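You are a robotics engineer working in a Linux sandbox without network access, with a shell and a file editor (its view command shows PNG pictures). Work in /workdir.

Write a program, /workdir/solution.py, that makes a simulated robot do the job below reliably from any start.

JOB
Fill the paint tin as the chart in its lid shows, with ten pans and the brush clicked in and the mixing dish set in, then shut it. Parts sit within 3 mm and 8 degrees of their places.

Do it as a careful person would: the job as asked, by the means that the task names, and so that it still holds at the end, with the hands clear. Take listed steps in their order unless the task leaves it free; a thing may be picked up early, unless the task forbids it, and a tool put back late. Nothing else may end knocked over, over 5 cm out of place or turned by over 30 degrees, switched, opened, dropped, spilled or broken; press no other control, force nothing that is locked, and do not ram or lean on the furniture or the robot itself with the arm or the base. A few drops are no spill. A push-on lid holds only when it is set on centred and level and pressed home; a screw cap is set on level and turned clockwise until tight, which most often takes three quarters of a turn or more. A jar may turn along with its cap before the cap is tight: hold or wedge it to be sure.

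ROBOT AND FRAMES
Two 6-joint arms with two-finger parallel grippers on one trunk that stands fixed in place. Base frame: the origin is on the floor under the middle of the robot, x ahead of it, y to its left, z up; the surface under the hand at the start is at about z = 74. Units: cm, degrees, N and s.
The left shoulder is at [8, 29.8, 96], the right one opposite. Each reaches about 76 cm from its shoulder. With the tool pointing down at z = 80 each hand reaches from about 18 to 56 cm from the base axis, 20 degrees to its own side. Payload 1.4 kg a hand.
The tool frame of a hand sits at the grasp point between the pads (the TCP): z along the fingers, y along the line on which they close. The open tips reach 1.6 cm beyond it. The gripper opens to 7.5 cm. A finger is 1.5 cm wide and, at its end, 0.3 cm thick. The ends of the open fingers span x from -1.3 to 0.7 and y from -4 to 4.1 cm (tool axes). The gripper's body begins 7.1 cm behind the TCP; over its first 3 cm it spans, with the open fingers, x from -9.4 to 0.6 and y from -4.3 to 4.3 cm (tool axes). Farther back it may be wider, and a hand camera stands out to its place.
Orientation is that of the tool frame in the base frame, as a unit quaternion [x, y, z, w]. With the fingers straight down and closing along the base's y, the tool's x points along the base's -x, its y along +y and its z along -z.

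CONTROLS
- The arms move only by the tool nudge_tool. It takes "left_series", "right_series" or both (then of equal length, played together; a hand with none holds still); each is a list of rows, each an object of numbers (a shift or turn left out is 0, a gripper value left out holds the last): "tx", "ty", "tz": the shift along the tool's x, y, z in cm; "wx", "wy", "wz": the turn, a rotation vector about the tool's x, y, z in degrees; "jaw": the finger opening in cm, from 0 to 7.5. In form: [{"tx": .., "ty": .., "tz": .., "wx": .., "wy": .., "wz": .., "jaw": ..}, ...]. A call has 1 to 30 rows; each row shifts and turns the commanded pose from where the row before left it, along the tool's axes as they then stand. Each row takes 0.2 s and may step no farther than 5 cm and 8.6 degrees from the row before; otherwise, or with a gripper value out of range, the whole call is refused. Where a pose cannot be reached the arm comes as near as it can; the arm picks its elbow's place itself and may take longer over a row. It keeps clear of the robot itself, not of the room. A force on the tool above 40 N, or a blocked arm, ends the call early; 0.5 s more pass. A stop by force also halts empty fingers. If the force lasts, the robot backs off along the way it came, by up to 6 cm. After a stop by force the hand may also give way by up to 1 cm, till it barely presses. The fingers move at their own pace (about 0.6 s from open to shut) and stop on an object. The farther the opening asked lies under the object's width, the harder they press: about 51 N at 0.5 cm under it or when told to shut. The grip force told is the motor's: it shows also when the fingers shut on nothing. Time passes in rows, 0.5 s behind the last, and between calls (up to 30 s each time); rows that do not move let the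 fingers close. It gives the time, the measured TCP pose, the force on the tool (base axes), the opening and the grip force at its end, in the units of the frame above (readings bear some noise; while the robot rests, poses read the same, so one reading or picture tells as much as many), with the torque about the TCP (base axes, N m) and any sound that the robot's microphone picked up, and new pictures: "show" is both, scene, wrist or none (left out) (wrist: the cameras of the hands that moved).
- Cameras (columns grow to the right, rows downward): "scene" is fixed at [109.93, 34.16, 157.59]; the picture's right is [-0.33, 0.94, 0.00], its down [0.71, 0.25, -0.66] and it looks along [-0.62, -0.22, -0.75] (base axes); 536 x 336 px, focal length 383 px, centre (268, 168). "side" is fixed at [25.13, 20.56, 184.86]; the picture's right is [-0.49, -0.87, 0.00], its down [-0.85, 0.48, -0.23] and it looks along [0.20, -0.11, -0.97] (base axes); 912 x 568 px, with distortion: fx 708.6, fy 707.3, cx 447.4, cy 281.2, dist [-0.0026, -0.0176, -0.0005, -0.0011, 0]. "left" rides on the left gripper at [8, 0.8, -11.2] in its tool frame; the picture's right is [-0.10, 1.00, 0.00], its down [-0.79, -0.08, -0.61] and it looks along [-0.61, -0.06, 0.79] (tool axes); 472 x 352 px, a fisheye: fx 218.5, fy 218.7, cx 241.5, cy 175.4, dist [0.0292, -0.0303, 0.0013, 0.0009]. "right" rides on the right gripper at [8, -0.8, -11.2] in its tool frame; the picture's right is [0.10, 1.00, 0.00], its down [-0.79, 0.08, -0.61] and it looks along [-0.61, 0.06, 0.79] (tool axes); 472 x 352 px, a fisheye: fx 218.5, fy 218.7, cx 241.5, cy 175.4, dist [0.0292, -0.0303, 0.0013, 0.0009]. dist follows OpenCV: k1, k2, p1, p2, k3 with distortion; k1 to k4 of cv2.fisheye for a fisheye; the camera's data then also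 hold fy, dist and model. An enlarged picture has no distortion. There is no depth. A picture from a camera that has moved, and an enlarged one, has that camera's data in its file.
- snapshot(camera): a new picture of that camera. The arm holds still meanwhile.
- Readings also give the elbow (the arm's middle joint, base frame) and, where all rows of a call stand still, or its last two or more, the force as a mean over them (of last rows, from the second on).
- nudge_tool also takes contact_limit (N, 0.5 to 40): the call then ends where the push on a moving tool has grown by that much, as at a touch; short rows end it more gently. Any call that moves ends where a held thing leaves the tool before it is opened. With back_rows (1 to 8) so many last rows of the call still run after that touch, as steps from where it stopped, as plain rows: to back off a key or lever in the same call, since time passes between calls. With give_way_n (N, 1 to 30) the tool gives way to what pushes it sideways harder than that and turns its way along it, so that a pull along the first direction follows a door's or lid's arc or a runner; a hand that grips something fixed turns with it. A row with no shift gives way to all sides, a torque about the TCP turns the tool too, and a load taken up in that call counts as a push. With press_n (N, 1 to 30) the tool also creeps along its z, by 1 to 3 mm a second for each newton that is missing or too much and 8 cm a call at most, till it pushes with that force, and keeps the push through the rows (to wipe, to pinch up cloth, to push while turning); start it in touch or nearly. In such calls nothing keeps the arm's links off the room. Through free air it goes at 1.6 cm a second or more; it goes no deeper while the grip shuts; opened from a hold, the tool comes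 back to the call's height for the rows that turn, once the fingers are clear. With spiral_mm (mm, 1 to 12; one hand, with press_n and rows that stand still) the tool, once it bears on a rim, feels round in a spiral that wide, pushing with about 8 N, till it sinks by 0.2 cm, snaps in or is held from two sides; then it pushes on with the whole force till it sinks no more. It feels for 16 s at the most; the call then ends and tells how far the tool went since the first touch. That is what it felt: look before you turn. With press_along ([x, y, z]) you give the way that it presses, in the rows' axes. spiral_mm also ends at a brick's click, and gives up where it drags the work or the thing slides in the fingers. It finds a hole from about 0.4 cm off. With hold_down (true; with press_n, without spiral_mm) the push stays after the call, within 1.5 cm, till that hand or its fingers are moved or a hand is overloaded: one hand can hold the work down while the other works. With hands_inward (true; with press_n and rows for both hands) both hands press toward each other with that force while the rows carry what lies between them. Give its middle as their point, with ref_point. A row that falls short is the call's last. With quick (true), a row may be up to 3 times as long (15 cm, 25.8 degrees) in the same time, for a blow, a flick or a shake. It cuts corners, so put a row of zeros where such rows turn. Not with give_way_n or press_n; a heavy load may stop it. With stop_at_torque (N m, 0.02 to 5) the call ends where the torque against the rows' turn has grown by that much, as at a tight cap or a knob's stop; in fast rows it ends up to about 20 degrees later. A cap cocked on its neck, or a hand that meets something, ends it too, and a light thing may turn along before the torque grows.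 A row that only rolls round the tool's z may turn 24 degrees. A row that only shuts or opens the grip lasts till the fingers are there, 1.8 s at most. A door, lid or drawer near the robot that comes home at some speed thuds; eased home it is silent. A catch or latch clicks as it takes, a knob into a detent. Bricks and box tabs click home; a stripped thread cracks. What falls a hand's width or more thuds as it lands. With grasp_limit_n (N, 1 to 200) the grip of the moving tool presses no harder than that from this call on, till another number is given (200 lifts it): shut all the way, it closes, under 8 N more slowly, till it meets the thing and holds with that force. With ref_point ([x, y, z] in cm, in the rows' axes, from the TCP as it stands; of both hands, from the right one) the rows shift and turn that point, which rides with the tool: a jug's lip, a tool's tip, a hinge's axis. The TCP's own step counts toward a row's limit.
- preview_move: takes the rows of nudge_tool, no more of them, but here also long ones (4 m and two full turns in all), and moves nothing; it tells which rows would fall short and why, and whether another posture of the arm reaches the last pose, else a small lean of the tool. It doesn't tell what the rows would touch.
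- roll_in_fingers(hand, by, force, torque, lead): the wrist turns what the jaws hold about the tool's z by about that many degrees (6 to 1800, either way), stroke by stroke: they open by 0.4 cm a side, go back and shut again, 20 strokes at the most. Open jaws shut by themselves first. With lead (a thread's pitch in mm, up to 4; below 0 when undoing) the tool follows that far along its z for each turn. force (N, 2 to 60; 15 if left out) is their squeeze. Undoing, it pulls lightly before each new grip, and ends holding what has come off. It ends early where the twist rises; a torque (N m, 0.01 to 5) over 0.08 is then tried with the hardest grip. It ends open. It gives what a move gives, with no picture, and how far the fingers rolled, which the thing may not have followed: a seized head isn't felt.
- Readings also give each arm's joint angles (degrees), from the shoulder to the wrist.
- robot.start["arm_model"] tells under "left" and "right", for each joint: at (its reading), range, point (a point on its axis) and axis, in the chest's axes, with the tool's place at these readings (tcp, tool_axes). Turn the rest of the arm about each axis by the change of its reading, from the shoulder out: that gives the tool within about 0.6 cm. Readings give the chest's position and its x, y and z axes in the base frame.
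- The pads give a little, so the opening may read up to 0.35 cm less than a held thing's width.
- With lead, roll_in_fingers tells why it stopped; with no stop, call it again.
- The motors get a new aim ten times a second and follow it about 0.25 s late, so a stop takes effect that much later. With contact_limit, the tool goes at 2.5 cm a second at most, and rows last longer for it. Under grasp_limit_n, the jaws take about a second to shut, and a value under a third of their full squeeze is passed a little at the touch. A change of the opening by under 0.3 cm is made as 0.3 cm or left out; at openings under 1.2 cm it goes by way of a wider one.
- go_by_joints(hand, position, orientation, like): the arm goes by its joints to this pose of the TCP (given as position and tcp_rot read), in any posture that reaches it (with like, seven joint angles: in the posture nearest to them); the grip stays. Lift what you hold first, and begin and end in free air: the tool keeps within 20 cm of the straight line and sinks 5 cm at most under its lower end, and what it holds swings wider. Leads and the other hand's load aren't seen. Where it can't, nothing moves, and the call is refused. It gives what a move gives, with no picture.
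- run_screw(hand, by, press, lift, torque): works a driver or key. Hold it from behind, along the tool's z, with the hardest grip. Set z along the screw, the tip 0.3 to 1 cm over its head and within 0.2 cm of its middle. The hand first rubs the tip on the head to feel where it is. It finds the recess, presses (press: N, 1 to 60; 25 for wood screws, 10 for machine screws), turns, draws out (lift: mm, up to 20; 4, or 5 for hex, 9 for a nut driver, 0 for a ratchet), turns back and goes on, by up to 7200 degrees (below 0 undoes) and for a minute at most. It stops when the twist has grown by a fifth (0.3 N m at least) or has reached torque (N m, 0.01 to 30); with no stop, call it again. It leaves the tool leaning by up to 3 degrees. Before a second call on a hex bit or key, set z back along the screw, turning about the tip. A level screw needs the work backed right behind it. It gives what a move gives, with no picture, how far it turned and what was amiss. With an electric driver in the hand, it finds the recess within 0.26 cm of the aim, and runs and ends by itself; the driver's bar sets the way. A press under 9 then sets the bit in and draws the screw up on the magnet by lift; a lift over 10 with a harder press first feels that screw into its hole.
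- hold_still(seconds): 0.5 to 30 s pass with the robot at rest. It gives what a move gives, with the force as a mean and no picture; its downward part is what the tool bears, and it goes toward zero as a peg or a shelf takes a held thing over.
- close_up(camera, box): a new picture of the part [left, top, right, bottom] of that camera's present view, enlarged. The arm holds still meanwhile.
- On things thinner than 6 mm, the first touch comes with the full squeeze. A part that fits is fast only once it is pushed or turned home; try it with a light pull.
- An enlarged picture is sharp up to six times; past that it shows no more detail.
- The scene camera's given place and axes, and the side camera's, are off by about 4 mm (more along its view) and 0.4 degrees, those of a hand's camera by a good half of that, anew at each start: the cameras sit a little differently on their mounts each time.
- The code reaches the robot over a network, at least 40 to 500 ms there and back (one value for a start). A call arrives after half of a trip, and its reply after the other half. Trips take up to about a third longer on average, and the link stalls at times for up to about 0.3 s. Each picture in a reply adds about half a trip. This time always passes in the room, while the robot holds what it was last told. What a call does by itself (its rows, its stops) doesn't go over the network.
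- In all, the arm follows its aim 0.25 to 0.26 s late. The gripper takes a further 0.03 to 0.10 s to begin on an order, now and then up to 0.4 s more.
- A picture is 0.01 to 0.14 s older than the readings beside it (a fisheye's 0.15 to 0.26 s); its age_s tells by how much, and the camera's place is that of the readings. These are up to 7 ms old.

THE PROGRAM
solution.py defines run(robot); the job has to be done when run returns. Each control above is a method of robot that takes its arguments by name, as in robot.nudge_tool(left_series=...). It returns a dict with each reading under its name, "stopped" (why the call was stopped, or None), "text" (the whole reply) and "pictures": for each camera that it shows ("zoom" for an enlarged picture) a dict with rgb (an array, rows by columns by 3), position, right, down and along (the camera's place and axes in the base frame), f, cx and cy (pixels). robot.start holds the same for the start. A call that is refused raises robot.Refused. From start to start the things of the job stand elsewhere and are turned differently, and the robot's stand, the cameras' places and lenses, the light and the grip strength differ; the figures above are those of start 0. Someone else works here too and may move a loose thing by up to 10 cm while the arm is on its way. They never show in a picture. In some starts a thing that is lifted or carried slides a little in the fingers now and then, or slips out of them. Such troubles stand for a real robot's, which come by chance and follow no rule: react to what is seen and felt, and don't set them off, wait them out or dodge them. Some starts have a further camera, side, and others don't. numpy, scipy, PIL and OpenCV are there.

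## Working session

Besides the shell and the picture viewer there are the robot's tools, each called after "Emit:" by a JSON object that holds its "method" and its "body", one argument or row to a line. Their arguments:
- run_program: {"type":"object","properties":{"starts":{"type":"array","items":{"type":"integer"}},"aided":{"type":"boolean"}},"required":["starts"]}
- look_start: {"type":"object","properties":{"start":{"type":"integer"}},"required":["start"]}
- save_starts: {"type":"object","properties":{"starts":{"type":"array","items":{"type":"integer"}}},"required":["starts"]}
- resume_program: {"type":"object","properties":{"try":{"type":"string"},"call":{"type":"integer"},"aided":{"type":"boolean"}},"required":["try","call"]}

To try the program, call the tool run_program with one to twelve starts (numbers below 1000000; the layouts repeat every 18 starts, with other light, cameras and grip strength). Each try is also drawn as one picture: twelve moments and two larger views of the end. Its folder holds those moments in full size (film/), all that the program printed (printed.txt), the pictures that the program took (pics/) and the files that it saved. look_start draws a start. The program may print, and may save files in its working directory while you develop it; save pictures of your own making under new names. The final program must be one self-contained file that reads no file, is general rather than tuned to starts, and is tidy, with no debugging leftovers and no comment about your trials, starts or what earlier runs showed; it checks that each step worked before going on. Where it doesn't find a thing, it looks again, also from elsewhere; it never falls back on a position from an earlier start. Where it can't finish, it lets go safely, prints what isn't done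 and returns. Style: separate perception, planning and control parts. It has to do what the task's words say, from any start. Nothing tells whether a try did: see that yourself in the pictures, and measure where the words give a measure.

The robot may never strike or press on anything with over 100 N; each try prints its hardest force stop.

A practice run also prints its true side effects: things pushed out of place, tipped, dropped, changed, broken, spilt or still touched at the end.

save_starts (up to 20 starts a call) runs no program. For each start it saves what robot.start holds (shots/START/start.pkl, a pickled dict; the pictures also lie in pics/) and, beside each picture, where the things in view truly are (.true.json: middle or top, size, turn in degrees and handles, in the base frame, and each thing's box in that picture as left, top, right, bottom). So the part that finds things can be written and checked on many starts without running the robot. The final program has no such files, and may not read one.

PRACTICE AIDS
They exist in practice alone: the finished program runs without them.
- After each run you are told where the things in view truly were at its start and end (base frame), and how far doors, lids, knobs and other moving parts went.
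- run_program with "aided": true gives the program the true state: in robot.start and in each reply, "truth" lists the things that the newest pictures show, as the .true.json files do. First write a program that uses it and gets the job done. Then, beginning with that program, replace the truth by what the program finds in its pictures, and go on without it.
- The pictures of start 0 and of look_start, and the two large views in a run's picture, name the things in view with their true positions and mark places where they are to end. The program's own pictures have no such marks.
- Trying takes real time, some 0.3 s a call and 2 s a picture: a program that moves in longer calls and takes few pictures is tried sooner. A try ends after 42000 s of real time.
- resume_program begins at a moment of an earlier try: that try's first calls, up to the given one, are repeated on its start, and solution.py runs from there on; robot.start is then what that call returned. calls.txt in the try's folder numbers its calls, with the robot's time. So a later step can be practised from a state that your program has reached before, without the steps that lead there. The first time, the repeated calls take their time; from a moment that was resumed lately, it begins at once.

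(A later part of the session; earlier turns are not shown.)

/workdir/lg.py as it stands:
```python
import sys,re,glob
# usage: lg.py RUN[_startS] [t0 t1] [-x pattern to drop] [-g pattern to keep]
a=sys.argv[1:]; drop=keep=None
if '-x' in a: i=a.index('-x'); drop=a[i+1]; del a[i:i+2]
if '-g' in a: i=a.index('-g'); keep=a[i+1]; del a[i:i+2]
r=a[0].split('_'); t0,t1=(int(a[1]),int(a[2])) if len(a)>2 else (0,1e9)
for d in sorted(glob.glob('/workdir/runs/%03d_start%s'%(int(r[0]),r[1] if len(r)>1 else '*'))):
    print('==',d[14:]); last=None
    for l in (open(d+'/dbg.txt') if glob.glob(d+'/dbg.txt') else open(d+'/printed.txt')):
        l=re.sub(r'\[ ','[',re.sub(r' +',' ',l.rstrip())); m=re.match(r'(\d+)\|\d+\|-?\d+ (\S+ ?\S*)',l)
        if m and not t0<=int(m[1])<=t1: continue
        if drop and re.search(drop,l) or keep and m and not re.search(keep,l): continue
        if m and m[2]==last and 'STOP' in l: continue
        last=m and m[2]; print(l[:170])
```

Emit:
{"method": "run_program", "body": {
  "starts": [79,81,82,83,84,85,86,87,88,89,91,109],
  "aided": true
}}

```text
start 79: the program ran to its end; ended at 1464 s after 1095 calls; force stops 0; side effects: none; picture: runs/057_start79/film.png
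truly, at the start (base frame, cm): paint tin middle [44.6, 6.8, 75.4], turned 87.0 degrees; mixing dish middle [47.6, 36.9, 75.3], turned 76.0 degrees; yellow paint pan middle [55.2, 45.5, 75.3], turned 109.0 degrees; orange paint pan middle [56.2, 6.8, 75.3], turned 87.0 degrees; red paint pan middle [68.0, 29.8, 75.3], turned 138.0 degrees; pink paint pan middle [47.1, -16.5, 75.3], turned 165.0 degrees; purple paint pan middle [61.2, 13.1, 75.3], turned -87.0 degrees; blue paint pan middle [43.6, -9.8, 75.3], turned -171.0 degrees; teal paint pan middle [55.1, -10.5, 75.3], turned -89.0 degrees; green paint pan middle [55.0, 22.4, 75.3], turned -168.0 degrees; brown paint pan middle [58.3, -6.4, 75.3], turned 35.0 degrees; black paint pan middle [40.2, 39.1, 74.9], turned 6.0 degrees; pocket brush middle [64.2, 40.2, 75.8], turned -90.0 degrees; paint tin lid middle [32.8, 7.4, 75.4], turned to 180.0 degrees (shut 0.0, open 180.0); white paint pan middle [48.6, -24.8, 75.3], turned -91.0 degrees; grey paint pan middle [56.1, 28.3, 75.3], turned -80.0 degrees
truly, at the end (base frame, cm): paint tin middle [46.7, 8.5, 75.4], turned 63.0 degrees; mixing dish middle [49.3, 13.7, 75.7], turned 63.0 degrees; yellow paint pan middle [41.2, 3.7, 75.7], turned -117.0 degrees; orange paint pan middle [42.2, 5.7, 75.7], turned 62.0 degrees; red paint pan middle [43.2, 7.6, 75.7], turned 63.0 degrees; pink paint pan middle [44.2, 9.6, 75.7], turned -118.0 degrees; purple paint pan middle [45.2, 11.5, 75.7], turned -117.0 degrees; blue paint pan middle [46.0, 1.2, 75.7], turned -117.0 degrees; teal paint pan middle [47.0, 3.2, 75.7], turned -117.0 degrees; green paint pan middle [48.0, 5.2, 75.7], turned 63.0 degrees; brown paint pan middle [49.0, 7.1, 75.7], turned 62.0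 degrees; black paint pan middle [50.0, 9.1, 75.7], turned -117.0 degrees; pocket brush middle [45.5, 6.3, 75.9], turned 63.0 degrees; grey paint pan middle [56.1, 28.3, 75.3], turned -80.0 degrees
truly, parts that move: paint tin lid turns from 0 (shut) to 180 (open) degrees: 180 at the start, -0 to 180 on the way, -0 at the end
The tin is filled and shut.

start 81: the program ran to its end; ended at 1326 s after 881 calls; force stops 0; side effects: none; picture: runs/057_start81/film.png
truly, at the start (base frame, cm): paint tin middle [52.9, 8.8, 75.4], turned 91.0 degrees; mixing dish middle [39.7, 35.2, 75.3], turned 6.0 degrees; yellow paint pan middle [64.2, 15.8, 75.3], turned -16.0 degrees; orange paint pan middle [60.0, -9.3, 75.3], turned 17.0 degrees; red paint pan middle [51.3, 40.2, 75.3], turned -154.0 degrees; pink paint pan middle [42.1, -5.8, 75.3], turned 121.0 degrees; purple paint pan middle [53.2, 45.4, 75.3], turned 10.0 degrees; blue paint pan middle [42.6, -20.1, 75.3], turned -93.0 degrees; teal paint pan middle [59.7, -28.4, 75.3], turned 67.0 degrees; green paint pan middle [58.3, 20.7, 75.3], turned 96.0 degrees; brown paint pan middle [62.5, -22.9, 75.3], turned 54.0 degrees; black paint pan middle [66.4, 32.8, 75.3], turned -140.0 degrees; pocket brush middle [62.7, 41.8, 75.8], turned -89.0 degrees; paint tin lid middle [41.1, 8.7, 75.4], turned to 180.0 degrees (shut 0.0, open 180.0); white paint pan middle [48.2, -23.4, 75.3], turned -90.0 degrees; grey paint pan middle [54.8, 29.8, 75.3], turned -79.0 degrees
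truly, at the end (base frame, cm): paint tin middle [51.5, 6.4, 75.4], turned 36.0 degrees; mixing dish middle [56.2, 9.8, 75.7], turned -143.0 degrees; yellow paint pan middle [44.4, 4.6, 75.7], turned -144.0 degrees; orange paint pan middle [46.2, 5.9, 75.7], turned 35.0 degrees; red paint pan middle [48.0, 7.2, 75.7], turned 36.0 degrees; pink paint pan middle [49.7, 8.5, 75.7], turned 36.0 degrees; purple paint pan middle [51.5, 9.7, 75.7], turned -144.0 degrees; blue paint pan middle [47.6, 0.2, 75.7], turned 36.0 degrees; teal paint pan middle [49.4, 1.5, 75.7], turned -145.0 degrees; green paint pan middle [51.1, 2.8, 75.7], turned 36.0 degrees; brown paint pan middle [52.9, 4.1, 75.7], turned -144.0 degrees; black paint pan middle [54.7, 5.4, 75.7], turned 37.0 degrees; pocket brush middle [49.5, 4.9, 75.8], turned 36.0 degrees; white paint pan middle [48.3, -23.4, 75.3], turned -90.0 degrees; grey paint pan middle [54.8, 29.8, 75.3], turned -79.0 degrees; brush rest middle [62.7, 42.7, 75.4], turned -89.0 degrees
truly, parts that move: paint tin lid turns from 0 (shut) to 180 (open) degrees: 180 at the start, -0 to 180 on the way, -0 at the end
The tin is filled and shut.

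start 82: the program ran to its end; ended at 937 s after 640 calls; force stops 0; side effects: none; picture: runs/057_start82/film.png
truly, at the start (base frame, cm): paint tin middle [43.0, 14.1, 75.6], turned 91.0 degrees; mixing dish middle [42.7, 27.3, 75.3], turned 112.0 degrees; yellow paint pan middle [41.9, 37.0, 75.3], turned 39.0 degrees; orange paint pan middle [56.4, 5.0, 75.3], turned 127.0 degrees; red paint pan middle [57.2, 13.5, 75.3], turned 86.0 degrees; pink paint pan middle [43.2, -3.4, 75.3], turned -117.0 degrees; purple paint pan middle [54.9, 20.0, 75.3], turned 60.0 degrees; blue paint pan middle [46.6, 1.0, 75.3], turned -57.0 degrees; teal paint pan middle [60.6, -19.3, 75.3], turned -125.0 degrees; green paint pan middle [58.6, 49.8, 75.3], turned 67.0 degrees; brown paint pan middle [58.6, -3.4, 75.3], turned -46.0 degrees; black paint pan middle [45.2, 42.4, 75.3], turned -55.0 degrees; pocket brush middle [64.2, 45.2, 75.8], turned -90.0 degrees; paint tin lid middle [31.3, 13.8, 74.7], turned to 180.0 degrees (shut 0.0, open 180.0); white paint pan middle [48.6, -19.8, 75.3], turned -91.0 degrees; grey paint pan middle [56.1, 33.3, 75.3], turned -80.0 degrees
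truly, at the end (base frame, cm): paint tin middle [41.9, 12.1, 75.4], turned 66.0 degrees; mixing dish middle [44.3, 17.4, 75.7], turned 66.0 degrees; yellow paint pan middle [36.7, 6.9, 75.7], turned -114.0 degrees; orange paint pan middle [37.6, 8.9, 75.7], turned 66.0 degrees; red paint pan middle [38.5, 11.0, 75.7], turned -114.0 degrees; pink paint pan middle [39.4, 13.0, 75.7], turned -114.0 degrees; purple paint pan middle [40.3, 15.0, 75.7], turned 66.0 degrees; blue paint pan middle [41.6, 4.7, 75.7], turned -114.0 degrees; teal paint pan middle [42.5, 6.8, 75.7], turned -113.0 degrees; green paint pan middle [43.4, 8.8, 75.7], turned -114.0 degrees; brown paint pan middle [44.3, 10.8, 75.7], turned -114.0 degrees; black paint pan middle [45.2, 12.8, 75.7], turned 67.0 degrees; pocket brush middle [40.9, 9.8, 75.9], turned 66.0 degrees; grey paint pan middle [56.1, 33.3, 75.3], turned -80.0 degrees; white paint pan middle [48.6, -19.8, 75.3], turned -91.0 degrees; paint tin lid middle [41.9, 12.1, 76.8], turned to -0.0 degrees (shut 0.0, open 180.0)
truly, parts that move: paint tin lid turns from 0 (shut) to 180 (open) degrees: 180 at the start, -0 to 180 on the way, -0 at the end
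The tin is filled and shut.

start 83: the program ran to its end; ended at 1513 s after 843 calls; force stops 0; side effects: none; picture: runs/057_start83/film.png
truly, at the start (base frame, cm): paint tin middle [39.3, -6.7, 75.3], turned -5.0 degrees; mixing dish middle [55.2, 42.6, 75.3], turned -125.0 degrees; yellow paint pan middle [68.2, 17.0, 75.3], turned -134.0 degrees; orange paint pan middle [63.9, -5.1, 75.3], turned 69.0 degrees; red paint pan middle [51.0, 34.1, 75.3], turned 153.0 degrees; pink paint pan middle [42.2, -22.9, 75.3], turned -99.0 degrees; purple paint pan middle [55.2, 5.3, 75.3], turned -78.0 degrees; blue paint pan middle [50.7, -34.7, 75.3], turned 169.0 degrees; teal paint pan middle [62.6, -28.5, 75.3], turned -4.0 degrees; green paint pan middle [40.5, 26.7, 75.1], turned 28.0 degrees; brown paint pan middle [60.6, -37.5, 75.3], turned 64.0 degrees; black paint pan middle [64.0, 7.6, 75.3], turned -80.0 degrees; pocket brush middle [64.2, 35.2, 75.8], turned -90.0 degrees; paint tin lid middle [40.3, 5.1, 75.4], turned to 180.0 degrees (shut 0.0, open 180.0); grey paint pan middle [56.1, 23.3, 75.3], turned -80.0 degrees; white paint pan middle [48.6, -29.8, 75.3], turned -91.0 degrees
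truly, at the end (base frame, cm): paint tin middle [38.7, -10.9, 75.3], turned -3.0 degrees; mixing dish middle [44.4, -11.2, 76.0], turned 177.0 degrees; yellow paint pan middle [32.0, -7.9, 75.1], turned 177.0 degrees; orange paint pan middle [34.2, -8.0, 75.2], turned -4.0 degrees; red paint pan middle [36.4, -8.1, 75.4], turned 177.0 degrees; pink paint pan middle [38.6, -8.2, 75.5], turned -3.0 degrees; purple paint pan middle [40.8, -8.4, 75.7], turned -3.0 degrees; blue paint pan middle [31.7, -13.2, 75.1], turned 176.0 degrees; teal paint pan middle [33.9, -13.4, 75.2], turned 177.0 degrees; green paint pan middle [36.1, -13.5, 75.4], turned -4.0 degrees; brown paint pan middle [38.3, -13.6, 75.5], turned 177.0 degrees; black paint pan middle [40.5, -13.8, 75.7], turned 176.0 degrees; pocket brush middle [36.1, -10.8, 75.5], turned -3.0 degrees; white paint pan middle [48.6, -29.8, 75.3], turned -91.0 degrees; paint tin lid middle [38.6, -10.9, 76.6], turned to -0.0 degrees (shut 0.0, open 180.0)
truly, parts that move: paint tin lid turns from 0 (shut) to 180 (open) degrees: 180 at the start, -0 to 180 on the way, -0 at the end
The tin is filled and shut.

start 84: the program ran to its end; ended at 1311 s after 818 calls; force stops 0; side effects: none; picture: runs/057_start84/film.png
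truly, at the start (base frame, cm): paint tin middle [44.2, 9.9, 75.4], turned 94.0 degrees; mixing dish middle [54.0, 27.9, 75.3], turned -92.0 degrees; yellow paint pan middle [38.4, 37.9, 74.9], turned 147.0 degrees; orange paint pan middle [58.0, -8.5, 75.3], turned 102.0 degrees; red paint pan middle [55.5, 45.6, 75.3], turned -122.0 degrees; pink paint pan middle [52.0, -7.9, 75.3], turned 104.0 degrees; purple paint pan middle [49.2, 50.1, 75.3], turned -152.0 degrees; blue paint pan middle [42.2, -4.8, 75.3], turned 29.0 degrees; teal paint pan middle [62.4, -24.3, 75.3], turned 129.0 degrees; green paint pan middle [44.2, 30.5, 75.3], turned 67.0 degrees; brown paint pan middle [66.9, -7.1, 75.3], turned 31.0 degrees; black paint pan middle [46.9, 25.8, 75.3], turned 26.0 degrees; pocket brush middle [62.9, 44.7, 75.8], turned -89.0 degrees; white paint pan middle [48.0, -20.4, 75.3], turned -91.0 degrees; grey paint pan middle [54.9, 32.7, 75.3], turned -79.0 degrees; paint tin lid middle [32.4, 9.2, 75.4], turned to 180.0 degrees (shut 0.0, open 180.0)
truly, at the end (base frame, cm): paint tin middle [48.1, 10.5, 75.4], turned 68.0 degrees; mixing dish middle [50.4, 15.9, 75.7], turned -112.0 degrees; yellow paint pan middle [43.1, 5.2, 75.7], turned 68.0 degrees; orange paint pan middle [43.9, 7.2, 75.7], turned -112.0 degrees; red paint pan middle [44.7, 9.3, 75.7], turned 68.0 degrees; pink paint pan middle [45.6, 11.3, 75.7], turned 68.0 degrees; purple paint pan middle [46.4, 13.3, 75.7], turned 68.0 degrees; blue paint pan middle [48.1, 3.2, 75.7], turned 67.0 degrees; teal paint pan middle [48.9, 5.2, 75.7], turned -113.0 degrees; green paint pan middle [49.7, 7.2, 75.7], turned -113.0 degrees; brown paint pan middle [50.6, 9.3, 75.7], turned -112.0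 degrees; black paint pan middle [51.4, 11.3, 75.7], turned -112.0 degrees; pocket brush middle [47.2, 8.2, 75.8], turned 68.0 degrees; grey paint pan middle [54.9, 32.7, 75.3], turned -79.0 degrees; white paint pan middle [48.0, -20.4, 75.3], turned -91.0 degrees
truly, parts that move: paint tin lid turns from 0 (shut) to 180 (open) degrees: 180 at the start, -0 to 180 on the way, -0 at the end
The tin is filled and shut.

start 85: the program ran to its end; ended at 1305 s after 821 calls; force stops 0; side effects: none; picture: runs/057_start85/film.png
truly, at the start (base frame, cm): paint tin middle [47.7, 9.2, 75.4], turned 93.0 degrees; mixing dish middle [66.7, 27.6, 75.3], turned 25.0 degrees; yellow paint pan middle [40.3, 34.4, 75.1], turned -100.0 degrees; orange paint pan middle [61.5, -9.8, 75.3], turned 103.0 degrees; red paint pan middle [54.2, 46.9, 75.3], turned 59.0 degrees; pink paint pan middle [42.4, -25.3, 75.3], turned -165.0 degrees; purple paint pan middle [49.7, 33.7, 75.3], turned -18.0 degrees; blue paint pan middle [41.2, -13.8, 75.3], turned -56.0 degrees; teal paint pan middle [65.9, 2.4, 75.3], turned -179.0 degrees; green paint pan middle [57.3, 39.2, 75.3], turned -39.0 degrees; brown paint pan middle [64.1, -17.1, 75.3], turned -167.0 degrees; black paint pan middle [49.0, 43.6, 75.3], turned 3.0 degrees; pocket brush middle [64.0, 40.9, 75.8], turned -91.0 degrees; white paint pan middle [47.7, -23.9, 75.3], turned -92.0 degrees
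truly, at the end (base frame, cm): paint tin middle [53.4, 8.7, 75.4], turned 140.0 degrees; mixing dish middle [49.0, 12.5, 75.7], turned 140.0 degrees; yellow paint pan middle [56.9, 2.3, 75.7], turned -40.0 degrees; orange paint pan middle [55.2, 3.7, 75.7], turned -40.0 degrees; red paint pan middle [53.5, 5.1, 75.7], turned -40.0 degrees; pink paint pan middle [51.8, 6.6, 75.7], turned 139.0 degrees; purple paint pan middle [50.2, 8.0, 75.7], turned -40.0 degrees; blue paint pan middle [60.4, 6.4, 75.7], turned -40.0 degrees; teal paint pan middle [58.7, 7.8, 75.7], turned 140.0 degrees; green paint pan middle [57.0, 9.2, 75.7], turned -40.0 degrees; brown paint pan middle [55.3, 10.7, 75.7], turned 140.0 degrees; black paint pan middle [53.7, 12.1, 75.7], turned -40.0 degrees; pocket brush middle [55.3, 7.1, 75.9], turned 140.0 degrees; white paint pan middle [47.7, -23.9, 75.3], turned -92.0 degrees; grey paint pan middle [55.8, 29.1, 75.3], turned -80.0 degrees
truly, parts that move: paint tin lid turns from 0 (shut) to 180 (open) degrees: 180 at the start, -0 to 180 on the way, -0 at the end
The tin is filled and shut.

start 86: the program ran to its end; ended at 1676 s after 974 calls; force stops 0; side effects: none; picture: runs/057_start86/film.png
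truly, at the start (base frame, cm): paint tin middle [50.7, 9.1, 75.4], turned 112.0 degrees; mixing dish middle [64.3, 20.3, 75.3], turned 19.0 degrees; yellow paint pan middle [60.8, 28.8, 75.3], turned 160.0 degrees; orange paint pan middle [62.5, -3.5, 75.3], turned -97.0 degrees; red paint pan middle [54.5, 48.0, 75.3], turned -67.0 degrees; pink paint pan middle [41.7, -9.6, 75.3], turned 58.0 degrees; purple paint pan middle [41.7, 24.2, 75.3], turned -29.0 degrees; blue paint pan middle [51.0, -17.8, 75.3], turned 166.0 degrees; teal paint pan middle [61.4, -10.0, 75.3], turned -37.0 degrees; green paint pan middle [48.0, 37.8, 75.3], turned 165.0 degrees; brown paint pan middle [64.9, -22.6, 75.3], turned 56.0 degrees; black paint pan middle [42.8, 33.8, 75.3], turned -160.0 degrees; pocket brush middle [63.8, 40.4, 75.8], turned -91.0 degrees; white paint pan middle [47.2, -24.3, 75.3], turned -92.0 degrees; grey paint pan middle [55.5, 28.6, 75.3], turned -80.0 degrees; paint tin lid middle [39.8, 4.8, 75.4], turned to 180.0 degrees (shut 0.0, open 180.0)
truly, at the end (base frame, cm): paint tin middle [48.0, 9.2, 75.4], turned 135.0 degrees; mixing dish middle [43.9, 13.3, 75.7], turned 135.0 degrees; yellow paint pan middle [51.0, 2.5, 75.7], turned 136.0 degrees; orange paint pan middle [49.4, 4.1, 75.7], turned -45.0 degrees; red paint pan middle [47.8, 5.6, 75.7], turned -45.0 degrees; pink paint pan middle [46.3, 7.2, 75.7], turned 135.0 degrees; purple paint pan middle [44.7, 8.7, 75.7], turned -46.0 degrees; blue paint pan middle [54.8, 6.3, 75.7], turned 135.0 degrees; teal paint pan middle [53.2, 7.9, 75.7], turned -45.0 degrees; green paint pan middle [51.6, 9.4, 75.7], turned 135.0 degrees; brown paint pan middle [50.1, 11.0, 75.7], turned 135.0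 degrees; black paint pan middle [48.5, 12.5, 75.7], turned 136.0 degrees; pocket brush middle [49.8, 7.5, 75.8], turned 135.0 degrees; white paint pan middle [47.2, -24.3, 75.3], turned -92.0 degrees; grey paint pan middle [55.6, 28.6, 75.3], turned -80.0 degrees
truly, parts that move: paint tin lid turns from 0 (shut) to 180 (open) degrees: 180 at the start, -0 to 180 on the way, -0 at the end
The tin is filled and shut.

start 87: the program ran to its end; ended at 1294 s after 897 calls; force stops 0; side effects: none; picture: runs/057_start87/film.png
truly, at the start (base frame, cm): paint tin middle [48.5, 7.0, 75.4], turned -90.0 degrees; mixing dish middle [47.9, 28.5, 75.3], turned -20.0 degrees; yellow paint pan middle [58.3, 32.2, 75.3], turned -65.0 degrees; orange paint pan middle [60.2, -28.6, 75.3], turned 61.0 degrees; red paint pan middle [50.8, 40.7, 75.3], turned -82.0 degrees; pink paint pan middle [37.7, 1.1, 74.5], turned 38.0 degrees; purple paint pan middle [42.5, 42.1, 75.3], turned 52.0 degrees; blue paint pan middle [47.2, -29.5, 75.3], turned 112.0 degrees; teal paint pan middle [68.3, -10.6, 75.3], turned -88.0 degrees; green paint pan middle [41.4, 32.6, 75.3], turned -110.0 degrees; brown paint pan middle [61.6, -3.9, 75.3], turned 115.0 degrees; black paint pan middle [55.5, 41.1, 75.3], turned 46.0 degrees; pocket brush middle [64.2, 40.2, 75.8], turned -90.0 degrees; white paint pan middle [48.6, -24.8, 75.3], turned -91.0 degrees; grey paint pan middle [56.1, 28.3, 75.3], turned -80.0 degrees; brush rest middle [64.2, 41.0, 75.4], turned -90.0 degrees
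truly, at the end (base frame, cm): paint tin middle [45.4, 9.8, 75.4], turned -115.0 degrees; mixing dish middle [43.0, 4.5, 75.7], turned 65.0 degrees; yellow paint pan middle [50.7, 14.8, 75.7], turned 66.0 degrees; orange paint pan middle [49.8, 12.8, 75.7], turned 65.0 degrees; red paint pan middle [48.9, 10.8, 75.7], turned 65.0 degrees; pink paint pan middle [48.0, 8.8, 75.7], turned 66.0 degrees; purple paint pan middle [47.0, 6.8, 75.7], turned -115.0 degrees; blue paint pan middle [45.8, 17.1, 75.7], turned -115.0 degrees; teal paint pan middle [44.9, 15.1, 75.7], turned -114.0 degrees; green paint pan middle [44.0, 13.1, 75.7], turned 65.0 degrees; brown paint pan middle [43.0, 11.1, 75.7], turned 66.0 degrees; black paint pan middle [42.1, 9.1, 75.7], turned -115.0 degrees; pocket brush middle [46.5, 12.0, 75.8], turned -115.0 degrees; white paint pan middle [48.6, -24.8, 75.3], turned -91.0 degrees; grey paint pan middle [56.1, 28.3, 75.3], turned -80.0 degrees
truly, parts that move: paint tin lid turns from 0 (shut) to 180 (open) degrees: 180 at the start, -0 to 180 on the way, -0 at the end
The tin is filled and shut.

start 88: the program ran to its end; ended at 1271 s after 738 calls; force stops 0; side effects: none; picture: runs/057_start88/film.png
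truly, at the start (base frame, cm): paint tin middle [48.5, 2.0, 75.4], turned -90.0 degrees; mixing dish middle [47.5, 24.7, 75.3], turned 3.0 degrees; yellow paint pan middle [55.9, 38.4, 75.3], turned -38.0 degrees; orange paint pan middle [58.1, -10.0, 75.3], turned -56.0 degrees; red paint pan middle [41.8, 30.3, 75.3], turned -98.0 degrees; pink paint pan middle [48.0, -13.8, 75.3], turned -119.0 degrees; purple paint pan middle [40.7, 20.6, 75.2], turned 134.0 degrees; blue paint pan middle [41.3, -20.3, 75.3], turned 170.0 degrees; teal paint pan middle [55.2, -20.8, 75.3], turned 66.0 degrees; green paint pan middle [49.5, 34.1, 75.3], turned 72.0 degrees; brown paint pan middle [56.1, -35.3, 75.3], turned 16.0 degrees; black paint pan middle [41.2, 25.1, 75.3], turned 70.0 degrees; pocket brush middle [64.2, 35.2, 75.8], turned -90.0 degrees; white paint pan middle [48.6, -29.8, 75.3], turned -91.0 degrees
truly, at the end (base frame, cm): paint tin middle [46.0, 4.8, 75.4], turned -118.0 degrees; mixing dish middle [43.3, -0.3, 75.7], turned -118.0 degrees; yellow paint pan middle [51.6, 9.5, 75.7], turned -118.0 degrees; orange paint pan middle [50.6, 7.6, 75.7], turned -119.0 degrees; red paint pan middle [49.5, 5.6, 75.7], turned -118.0 degrees; pink paint pan middle [48.5, 3.7, 75.7], turned 62.0 degrees; purple paint pan middle [47.4, 1.8, 75.7], turned 61.0 degrees; blue paint pan middle [46.8, 12.1, 75.7], turned -118.0 degrees; teal paint pan middle [45.8, 10.1, 75.7], turned -119.0 degrees; green paint pan middle [44.8, 8.2, 75.7], turned -118.0 degrees; brown paint pan middle [43.7, 6.3, 75.7], turned 62.0 degrees; black paint pan middle [42.7, 4.3, 75.7], turned 62.0 degrees; pocket brush middle [47.2, 7.0, 75.8], turned -118.0 degrees; white paint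 pan middle [48.6, -29.8, 75.3], turned -91.0 degrees; grey paint pan middle [56.1, 23.3, 75.3], turned -80.0 degrees
truly, parts that move: paint tin lid turns from 0 (shut) to 180 (open) degrees: 180 at the start, -0 to 180 on the way, -0 at the end
The tin is filled and shut.

start 89: the program ran to its end; ended at 1132 s after 730 calls; force stops 0; side effects: none; picture: runs/057_start89/film.png
truly, at the start (base frame, cm): paint tin middle [48.5, 12.0, 75.4], turned -90.0 degrees; mixing dish middle [64.7, 25.2, 75.3], turned -72.0 degrees; yellow paint pan middle [52.9, 40.5, 75.3], turned -74.0 degrees; orange paint pan middle [53.7, -17.4, 75.3], turned -137.0 degrees; red paint pan middle [40.0, 41.4, 75.0], turned 123.0 degrees; pink paint pan middle [41.4, -2.0, 75.3], turned -162.0 degrees; purple paint pan middle [52.3, 47.3, 75.3], turned 102.0 degrees; blue paint pan middle [46.5, -6.8, 75.3], turned 139.0 degrees; teal paint pan middle [61.0, -7.0, 75.3], turned -91.0 degrees; green paint pan middle [48.6, 40.3, 75.3], turned -6.0 degrees; brown paint pan middle [65.9, -2.0, 75.3], turned 123.0 degrees; black paint pan middle [48.6, 33.7, 75.3], turned 9.0 degrees; pocket brush middle [64.2, 45.2, 75.8], turned -90.0 degrees; white paint pan middle [48.6, -19.8, 75.3], turned -91.0 degrees; grey paint pan middle [56.1, 33.3, 75.3], turned -80.0 degrees; brush rest middle [64.2, 46.0, 75.4], turned -90.0 degrees
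truly, at the end (base frame, cm): paint tin middle [46.1, 16.7, 75.4], turned -119.0 degrees; mixing dish middle [43.3, 11.7, 75.7], turned -119.0 degrees; yellow paint pan middle [51.8, 21.3, 75.7], turned -119.0 degrees; orange paint pan middle [50.7, 19.4, 75.7], turned -119.0 degrees; red paint pan middle [49.7, 17.5, 75.7], turned 61.0 degrees; pink paint pan middle [48.6, 15.6, 75.7], turned 61.0 degrees; purple paint pan middle [47.5, 13.7, 75.7], turned 60.0 degrees; blue paint pan middle [47.1, 24.0, 75.7], turned 61.0 degrees; teal paint pan middle [46.0, 22.1, 75.7], turned -119.0 degrees; green paint pan middle [45.0, 20.1, 75.7], turned -119.0 degrees; brown paint pan middle [43.9, 18.2, 75.7], turned 61.0 degrees; black paint pan middle [42.8, 16.3, 75.7], turned -119.0 degrees; pocket brush middle [47.4, 18.9, 75.8], turned -119.0 degrees; grey paint pan middle [56.1, 33.3, 75.3], turned -80.0 degrees; paint tin lid middle [46.1, 16.7, 76.8], turned to -0.0 degrees (shut 0.0, open 180.0); white paint pan middle [48.6, -19.8, 75.3], turned -91.0 degrees
truly, parts that move: paint tin lid turns from 0 (shut) to 180 (open) degrees: 180 at the start, -0 to 180 on the way, -0 at the end
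The tin is filled and shut.

start 91: the program ran to its end; ended at 1251 s after 866 calls; force stops 0; side effects: none; picture: runs/057_start91/film.png
truly, at the start (base frame, cm): paint tin middle [31.2, 26.7, 75.4], turned 45.0 degrees; mixing dish middle [15.8, 64.7, 75.3], turned 59.0 degrees; yellow paint pan middle [32.7, 53.4, 75.3], turned 112.0 degrees; orange paint pan middle [52.2, 25.1, 75.3], turned 36.0 degrees; red paint pan middle [11.3, 45.8, 75.3], turned -145.0 degrees; pink paint pan middle [51.5, 6.3, 75.3], turned 147.0 degrees; purple paint pan middle [14.6, 55.9, 75.3], turned 131.0 degrees; blue paint pan middle [44.2, 12.3, 75.3], turned 122.0 degrees; teal paint pan middle [66.6, 26.4, 75.3], turned 21.0 degrees; green paint pan middle [12.2, 51.9, 75.3], turned -122.0 degrees; brown paint pan middle [54.6, 38.2, 75.3], turned -179.0 degrees; black paint pan middle [19.6, 55.9, 75.3], turned 144.0 degrees; pocket brush middle [25.2, 64.5, 75.8], turned -46.0 degrees; brush rest middle [24.6, 65.1, 75.4], turned -46.0 degrees; grey paint pan middle [27.7, 50.3, 75.3], turned -35.0 degrees; paint tin lid middle [22.9, 35.0, 75.4], turned to 180.0 degrees (shut 0.0, open 180.0)
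truly, at the end (base frame, cm): paint tin middle [32.0, 26.3, 75.4], turned 19.0 degrees; mixing dish middle [37.5, 28.2, 75.7], turned -161.0 degrees; yellow paint pan middle [24.7, 26.7, 75.7], turned -161.0 degrees; orange paint pan middle [26.8, 27.4, 75.7], turned 19.0 degrees; red paint pan middle [28.9, 28.1, 75.7], turned 19.0 degrees; pink paint pan middle [30.9, 28.8, 75.7], turned -161.0 degrees; purple paint pan middle [33.0, 29.5, 75.7], turned 19.0 degrees; blue paint pan middle [26.4, 21.6, 75.7], turned -161.0 degrees; teal paint pan middle [28.5, 22.3, 75.7], turned 19.0 degrees; green paint pan middle [30.6, 23.0, 75.7], turned -161.0 degrees; brown paint pan middle [32.7, 23.7, 75.7], turned -162.0 degrees; black paint pan middle [34.8, 24.4, 75.7], turned -161.0 degrees; pocket brush middle [29.6, 25.5, 75.8], turned 19.0 degrees; grey paint pan middle [27.7, 50.3, 75.3], turned -35.0 degrees; paint tin lid middle [32.0, 26.3, 76.8], turned to -0.0 degrees (shut 0.0, open 180.0); brush rest middle [24.8, 65.3, 75.4], turned -45.0 degrees
truly, parts that move: paint tin lid turns from 0 (shut) to 180 (open) degrees: 180 at the start, -0 to 180 on the way, -0 at the end
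The tin is filled and shut.

start 109: the program ran to its end; ended at 1165 s after 911 calls; force stops 0; side effects: none; picture: runs/057_start109/film.png
truly, at the start (base frame, cm): paint tin middle [31.2, 26.7, 75.4], turned 45.0 degrees; mixing dish middle [15.8, 64.7, 75.3], turned 59.0 degrees; yellow paint pan middle [32.7, 53.4, 75.3], turned 112.0 degrees; orange paint pan middle [52.2, 25.1, 75.3], turned 36.0 degrees; red paint pan middle [11.3, 45.8, 75.3], turned -145.0 degrees; pink paint pan middle [51.5, 6.3, 75.3], turned 147.0 degrees; purple paint pan middle [14.6, 55.9, 75.3], turned 131.0 degrees; blue paint pan middle [44.2, 12.3, 75.3], turned 122.0 degrees; teal paint pan middle [66.6, 26.4, 75.3], turned 21.0 degrees; green paint pan middle [12.2, 51.9, 75.3], turned -122.0 degrees; brown paint pan middle [54.6, 38.2, 75.3], turned -179.0 degrees; black paint pan middle [19.6, 55.9, 75.3], turned 144.0 degrees; pocket brush middle [25.2, 64.5, 75.8], turned -46.0 degrees; brush rest middle [24.6, 65.1, 75.4], turned -46.0 degrees; grey paint pan middle [27.7, 50.3, 75.3], turned -35.0 degrees; paint tin lid middle [22.9, 35.0, 75.4], turned to 180.0 degrees (shut 0.0, open 180.0)
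truly, at the end (base frame, cm): paint tin middle [32.6, 26.3, 75.4], turned 19.0 degrees; mixing dish middle [38.1, 28.2, 75.7], turned -161.0 degrees; yellow paint pan middle [25.3, 26.6, 75.7], turned 19.0 degrees; orange paint pan middle [27.4, 27.3, 75.7], turned 19.0 degrees; pink paint pan middle [31.6, 28.8, 75.7], turned -161.0 degrees; purple paint pan middle [33.6, 29.5, 75.7], turned 19.0 degrees; blue paint pan middle [27.0, 21.5, 75.7], turned -161.0 degrees; teal paint pan middle [29.1, 22.2, 75.7], turned 19.0 degrees; green paint pan middle [31.2, 22.9, 75.7], turned -161.0 degrees; brown paint pan middle [33.3, 23.6, 75.7], turned -161.0 degrees; black paint pan middle [35.4, 24.3, 75.7], turned -161.0 degrees; pocket brush middle [30.2, 25.5, 75.8], turned 18.0 degrees; grey paint pan middle [27.7, 50.3, 75.3], turned -35.0 degrees; paint tin lid middle [32.6, 26.3, 76.8], turned to -0.0 degrees (shut 0.0, open 180.0); brush rest middle [24.8, 65.3, 75.4], turned -45.0 degrees; grey work mat middle [43.9, 33.6, 74.4], turned -46.0 degrees
truly, parts that move: paint tin lid turns from 0 (shut) to 180 (open) degrees: 180 at the start, -0 to 180 on the way, -0 at the end
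The tin is filled and shut.
```

```bash
cd /workdir; python3 sm.py 057; grep -c ALIAS runs/057_*/dbg.txt; grep -h "CLICKS\|ALIAS\|pop" runs/057_*/dbg.txt
```

```text
057_start109 | yel@256 ..sp ora@346 .sp red@453 .D.sp pin@513 .s pur@556 .s blu@635 .sp tea@764 .D.sp gre@841 .sp bro@908 .s bla@955 .s dis@997 .s bru@1063 .s open@1071 [drag@1074] lid=98.60 standing@1125R down@1142 down@1161p | The tin is filled and shut.
057_start79 | [54 MISSING (black) ([1.   0.02 0.  ] 71.05)] yel@110 .s ora@159 .s red@410 ..D.sssssssD.s pin@463 .s pur@568 .D.s blu@629 .s tea@674 .s gre@732 .s bro@789 .s bla@1256 bDbDbbDbDbDbb.ss dis@1289 .s bru@1344 .s open@1351 [drag@1354] lid=89.10 standing@1420 down@1438 down@1460p | The tin is filled and shut.
057_start81 | yel@121 .s ora@245 .sssBp red@304 .s pin@357 .s pur@407 .s blu@543 .D.ss tea@664 .D.s? gre@731 .s bro@875 .D.s bla@944 .s dis@997 .s bru@1200 .sssssss open@1210 [drag@1213] lid=99.90 standing@1281 down@1300 down@1320p | The tin is filled and shut.
057_start82 | yel@101 .s ora@158 .s red@251 .D.ss pin@302 .s pur@346 .s blu@407 .s tea@465 .s gre@532 .s bro@604 .s bla@660 .s dis@692 .s bru@791 .ss open@802 [drag@805] lid=100.10 standing@895 down@914 down@932p | The tin is filled and shut.
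057_start83 | yel@283 ......D.s ora@406 .D.s red@460 .s pin@532 .s pur@670 .spBpB! pur@725 .s blu@776 .s tea@897 .D.s gre@963 .s bro@1085 .D.s bla@1202 .D.s dis@1259 .s bru@1367 .ss open@1390 [drag@1395] lid=88.00 standing@1466R down@1486 down@1507p | The tin is filled and shut.
057_start84 | yel@98 .s ora@283 .D.spBpB! ora@372 ..s red@471 .sp pin@536 .s pur@650 .sss blu@705 .s tea@767 .s gre@826 .s bro@947 .D.s bla@1016 .s dis@1080 .s bru@1179 .s open@1190 [drag@1194] lid=88.60 standing@1265 down@1284 down@1306p | The tin is filled and shut.
057_start85 | ora@168 .D.s red@238 .s yel@291 .s pin@403 .D.s pur@467 .s tea@578 ..D.s gre@648 .s blu@767 .D.s bro@900 .D.s bla@953 .s dis@1060 .D.s bru@1133 .s open@1144 [drag@1148] open@1191 [drag@1194] lid=103.60 standing@1255 down@1275 down@1299p | The tin is filled and shut.
057_start86 | pur@144 .s pin@267 ..s red@381 .ss ora@718 .D.sssssssD.s yel@805 .s bla@860 .s bro@994 .D.s gre@1058 ..s tea@1194 ..BD.s blu@1323 .D.s dis@1462 .D.s bru@1544 .s open@1558 [drag@1562] lid=87.90 standing@1626R down@1646 down@1670p | The tin is filled and shut.
057_start87 | [52 MISSING (pink) ([0.99 0.11 0.  ] 71.02)] pur@101 .s pin@178 ...s red@244 .s ora@374 .D.sp yel@435 .s bla@495 .s bro@755 ....D.s gre@832 .s tea@964 .D.s blu@1078 .sss dis@1126 .s bru@1181 .s open@1188 [drag@1191] lid=88.30 standing@1255 down@1272 down@1290p | The tin is filled and shut.
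057_start88 | pur@118 .s pin@238 .D.s red@298 .s ora@520 .D...sp yel@579 .s bla@627 .s bro@694 .s gre@763 .s tea@897 .D.s blu@959 .s dis@1017 .s bru@1082 .s open@1096 [drag@1100] open@1153 lid=90.40 standing@1211 down@1246 down@1265p | The tin is filled and shut.
057_start89 | pur@89 .s pin@147 .s red@198 .s ora@331 .D.s yel@381 .s bla@436 .s bro@620 ...D.s gre@674 .s tea@788 .D.s blu@842 .s dis@885 .s bru@996 ..s open@1008 [drag@1012] lid=88.20 standing@1088 down@1107 down@1127p | The tin is filled and shut.
057_start91 | yel@282 .sp ora@360 .sp red@481 .D.sp pin@534 .s pur@587 .s [653 FORCE] blu@677 .sFp tea@820 .sssRp gre@892 .sp bro@972 .ss bla@1022 .s dis@1067 .s bru@1137 .s open@1148 [drag@1152] lid=97.90 standing@1209R down@1228 down@1246p | The tin is filled and shut.
runs/057_start109/dbg.txt:0
runs/057_start79/dbg.txt:0
runs/057_start81/dbg.txt:0
runs/057_start82/dbg.txt:0
runs/057_start83/dbg.txt:0
runs/057_start84/dbg.txt:0
runs/057_start85/dbg.txt:0
runs/057_start86/dbg.txt:0
runs/057_start87/dbg.txt:0
runs/057_start88/dbg.txt:0
runs/057_start89/dbg.txt:0
runs/057_start91/dbg.txt:0
1067|843|342 CLICKS (11 0)
1347|1018|382 CLICKS (7 4)
1204|807|287 CLICKS (11 0)
796|553|195 CLICKS (10 1)
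1379|773|234 CLICKS (3 8)
1184|746|232 CLICKS (8 3)
1137|716|224 CLICKS (10 1)
1548|903|298 CLICKS (11 0)
1185|822|263 CLICKS (9 2)
1087|645|207 CLICKS (9 2)
1002|654|215 CLICKS (11 0)
1141|799|327 CLICKS (11 0)
```

View /workdir/runs/057_start109/film.png

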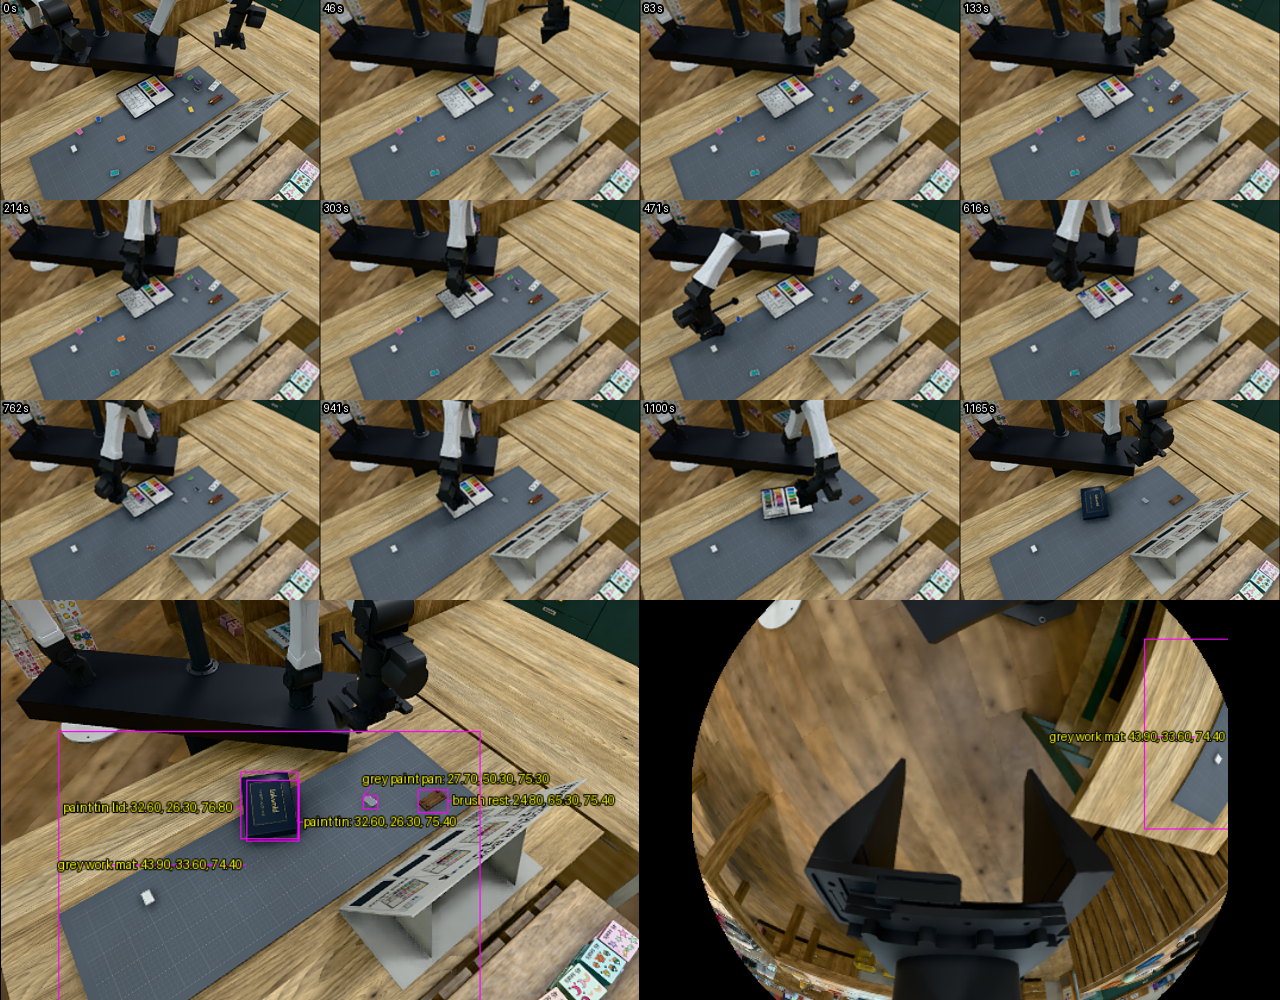

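```bash
cd /workdir && python3 lg.py 57_109 1060 1075; python3 lg.py 57_91 630 680; python3 lg.py 57_79 785 1260 -g 'PART|hover|plan|set down|gripped|SEARCH|STOP|DONE'
```

```text
== 057_start109
1063|827|328 see tin (1.00 336 [0.15 -0. -0.09 0.2 4.99 0.28] [0.37])
1063|828|329 seated brush (0.85 [0.05 0.08 0.08 -1.49 -0. -0.37])
1063|828|329 DONE brush True True
1067|831|330 see tin (1.00 322 [0.35 0.22 -0.13 -0.34 0.15 -0.17] [0.34])
1067|832|331 seated black (1.00 [0.03 0.01 0.08 0.52 0.28 0.12])
1067|833|332 seated blue (1.00 [0.05 0.01 0.07 -0.06 -1.11 0.15])
1067|834|333 seated brown (1.00 [0.03 0.01 0.08 0.19 0.57 -0.21])
1067|835|334 seated brush (0.87 [0.01 0. 0.08 1.41 -0. 0.18])
1067|836|335 seated dish (0.85 [0.03 0.05 0.07 0.81 1.9 0.28])
1067|837|336 seated green (1.00 [0.02 0.01 0.07 0.06 1.03 -0.17])
1067|838|337 seated orange (1.00 [0.02 0.02 0.08 1.27 -0.04 0.27])
1067|839|338 seated pink (1.00 [0.02 0.02 0.08 0.6 -0.02 0.31])
1067|840|339 seated purple (1.00 [0.02 0.02 0.08 0.79 -0.05 0.56])
1067|841|340 seated red (1.00 [0.02 0.02 0.08 0.29 0.41 0.03])
1067|842|341 seated teal (1.00 [0.02 0.03 0.08 0.55 -0.5 0.13])
1067|843|342 seated yellow (1.00 [0.04 0.02 0.07 0.73 -3.09 0.04])
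1067|843|342 CHECK ()
1067|843|342 FILLED () ()
1067|843|342 CLICKS (11 0)
1071|846|343 see shut None
1071|847|344 see tin (1.00 375 [0.01 0.03 -0.03 -0.04 0.08 0.09] [0.41])
1071|847|344 LID open False
1074|850|345 see tin (1.00 366 [-0.06 0.02 -0.13 -0. -0.01 -0.03] [0.38])
1074|851|346 drag (0 [-4.56 -5.75 2.18] [0.44 -2.46 0.03 -0.59 -0.41 -27.99])
== 057_start91
632|465|213 line up 0.08
635|466|213 line up 0.04
635|467|214 held (0.90 [0. 0. 0. 0.02 0. -0.04])
635|468|215 see tin (1.00 289 [-0.01 -0. 0. -0.06 0.06 -0.01] [0.23])
637|470|216 see tin (1.00 245 [-0.14 0.09 0.09 0.15 -3.16 -0.9 ] [0.24])
637|470|216 sunk 0.06 0.17 [-2.1 0.7 2.3] False
640|471|216 press 6 [-0.2 -0.3 2.3] False
642|472|216 press 11 [-1.1 0.9 10.2] False
644|473|216 press 16 [-2.4 0.6 12.4] False
646|474|216 press 21 [-3. 1.8 15.3] False
648|475|216 press 26 [-4.2 0.3 16.8] False
653|478|216 STOP nudge_tool stopped in row 5 (left hand): the held thing left the tool; the comman () [19. 15. 0. 137. 24. 96. 64.] (0.80 -0.10 0.40)
655|480|217 see tin (1.00 315 [0.32 -0.12 -0.09 -0.17 3.03 1.07] [0.41])
655|481|218 seated blue (0.98 [0.05 -0.03 0.09 0.15 0.45 -0.22])
659|484|219 see tin (1.00 253 [-0.02 -0.24 -0.05 -0.39 0.49 -0.26] [0.31])
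662|486|220 see tin (0.98 199 [0.05 0.05 0.03 -0.12 -0.23 0.43] [0.32])
662|486|220 poke 0.13
670|490|220 press 6 [-1. -0.3 6.9] False
672|491|220 press 11 [-0.5 0.5 9.1] False
674|492|220 heard: snap
674|492|220 press 16 [0.1 -0.1 10.9] True
677|494|220 DONE blue True True
677|494|220 PART teal 0 teal [66.78 27.08 74.82]
== 057_start79
789|581|201 DONE brown True True
789|581|201 SEARCH black 0
826|636|246 SEARCH black 1
843|639|247 hover grey ((grey 1.00)) [-0.64 -0.2 1.01 -1.67 0.34 179.56]
843|639|247 plan 7.10 4 0 3.00 False
849|642|248 hover brown () None
868|673|273 SEARCH black 2
903|703|289 PART black 0 blank [49.76 -23.13 74.14]
913|708|290 hover blank ((white 1.00) (blank 0.98)) [-1.74 -1.39 -1.83 3.27 -3.03 3.73]
913|708|290 plan 8.88 -26 0 3.00 False
925|715|292 gripped 2.91 57.20
944|727|293 set down [56.66 6.57 74.97] [-4.2 -4.8 4.8]
950|731|293 PART black 1 blank [56.66 6.57 74.97]
961|736|294 hover blank ((blank 0.92)) [1.44 0.2 0.53 -2.26 -176.99 -3.11]
961|736|294 plan 10.43 48 0 3.00 False
964|739|295 hover blank ((blank 0.92)) [-0.08 -0.48 0.2 0.93 -1. 0.17]
964|739|295 plan 10.12 48 0 3.00 False
971|744|297 gripped 2.87 56.70
991|756|298 set down [56.69 9.3 75.13] [-6.3 2. 4.7]
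997|760|298 PART black 2 blank [56.69 9.3 75.13]
1001|763|299 hover blank ((blank 0.98)) [-0.2 0.08 0.45 -2.17 89.13 -0.75]
1001|763|299 plan 9.45 18 8 3.00 False
1006|766|300 hover blank ((blank 0.87)) [-0.08 0.32 0.59 6.22 -177.78 -2.46]
1006|766|300 plan 12.99 -10 8 3.00 False
1010|769|301 hover blank ((blank 0.83)) [0.12 -0.02 0.06 0.92 -1.18 2.8 ]
1010|769|301 plan 10.72 -10 8 3.00 False
1013|772|302 hover blank ((blank 0.83)) [0.59 -0.16 -0.05 0.13 1.5 0.25]
1013|772|302 plan 10.01 -10 8 3.00 False
1020|777|304 gripped 0.00 43.50
1024|780|304 PART black 3 blank [56.49 9.68 76.38]
1032|783|305 hover blank ((blank 1.00)) [-0.59 -1.67 0.42 0.06 177.25 -16.16]
1032|783|305 plan 9.14 -10 -8 3.00 False
1035|786|306 hover blank ((blank 1.00)) [0.17 0.11 -0.38 -0.13 0.51 1.53]
1035|786|306 plan 10.00 -18 -8 3.00 False
1044|792|308 gripped 2.89 56.70
1063|804|309 set down [56.66 6.98 75.12] [-5.1 2.1 5.3]
1068|808|309 PART black 4 blank [56.66 6.98 75.12]
1070|811|310 hover blank ((blank 0.97)) [0.26 0.25 0.21 179.16 9.91 -2.12]
1070|811|310 plan 10.44 48 0 3.00 False
1074|814|311 hover blank ((blank 0.92)) [-0.1 0.31 0.06 -1.17 -0.15 0.61]
1074|814|311 plan 10.12 48 0 3.00 False
1081|819|313 gripped 2.87 56.80
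1101|831|314 set down [56.69 9.44 74.99] [-4.1 2.1 4.1]
1106|835|314 PART black 5 blank [56.69 9.44 74.99]
1111|838|315 hover blank ((blank 0.97)) [-0.36 0.06 0.57 -2.63 89.34 -1.33]
1111|838|315 plan 9.16 -10 0 3.00 False
1116|841|316 hover blank ((blank 1.00)) [-0. 0.05 0.36 0.31 0.57 3.48]
1116|841|316 plan 8.29 -10 -8 3.00 False
1135|851|318 gripped 2.91 56.90
1153|863|319 set down [56.65 6.94 75.07] [-6.2 2.6 7.1]
1158|867|319 PART black 6 blank [56.65 6.94 75.07]
1161|870|320 hover blank ((blank 0.95)) [0.19 0.38 0.26 178.84 10.66 -2.02]
1161|870|320 plan 10.44 48 0 3.00 False
1164|873|321 hover blank ((blank 0.95)) [0. 0.33 0.11 -0.72 0.29 -0.42]
1164|873|321 plan 10.11 48 0 3.00 False
1183|884|324 PART black 7 blank [56.88 6.99 75.21]
1190|887|325 hover blank ((white 1.00)) [0.07 -0.32 0.21 -1.79 178.63 1.67]
1190|887|325 plan 9.43 -26 0 1.90 False
1190|887|325 SEARCH black 3
1195|892|328 PART black 8 black [38.73 39.07 74.58]
1200|895|329 hover black ((black 0.99)) [0.81 -0.37 -0.93 -1.16 0.32 0.52]
1200|895|329 plan 0.04 4 0.00 3.00 True
1213|902|331 gripped 2.87 56.80
1256|938|346 DONE black True True
1256|938|346 PART dish 0 dish [46.35 37.36 74.51]
```

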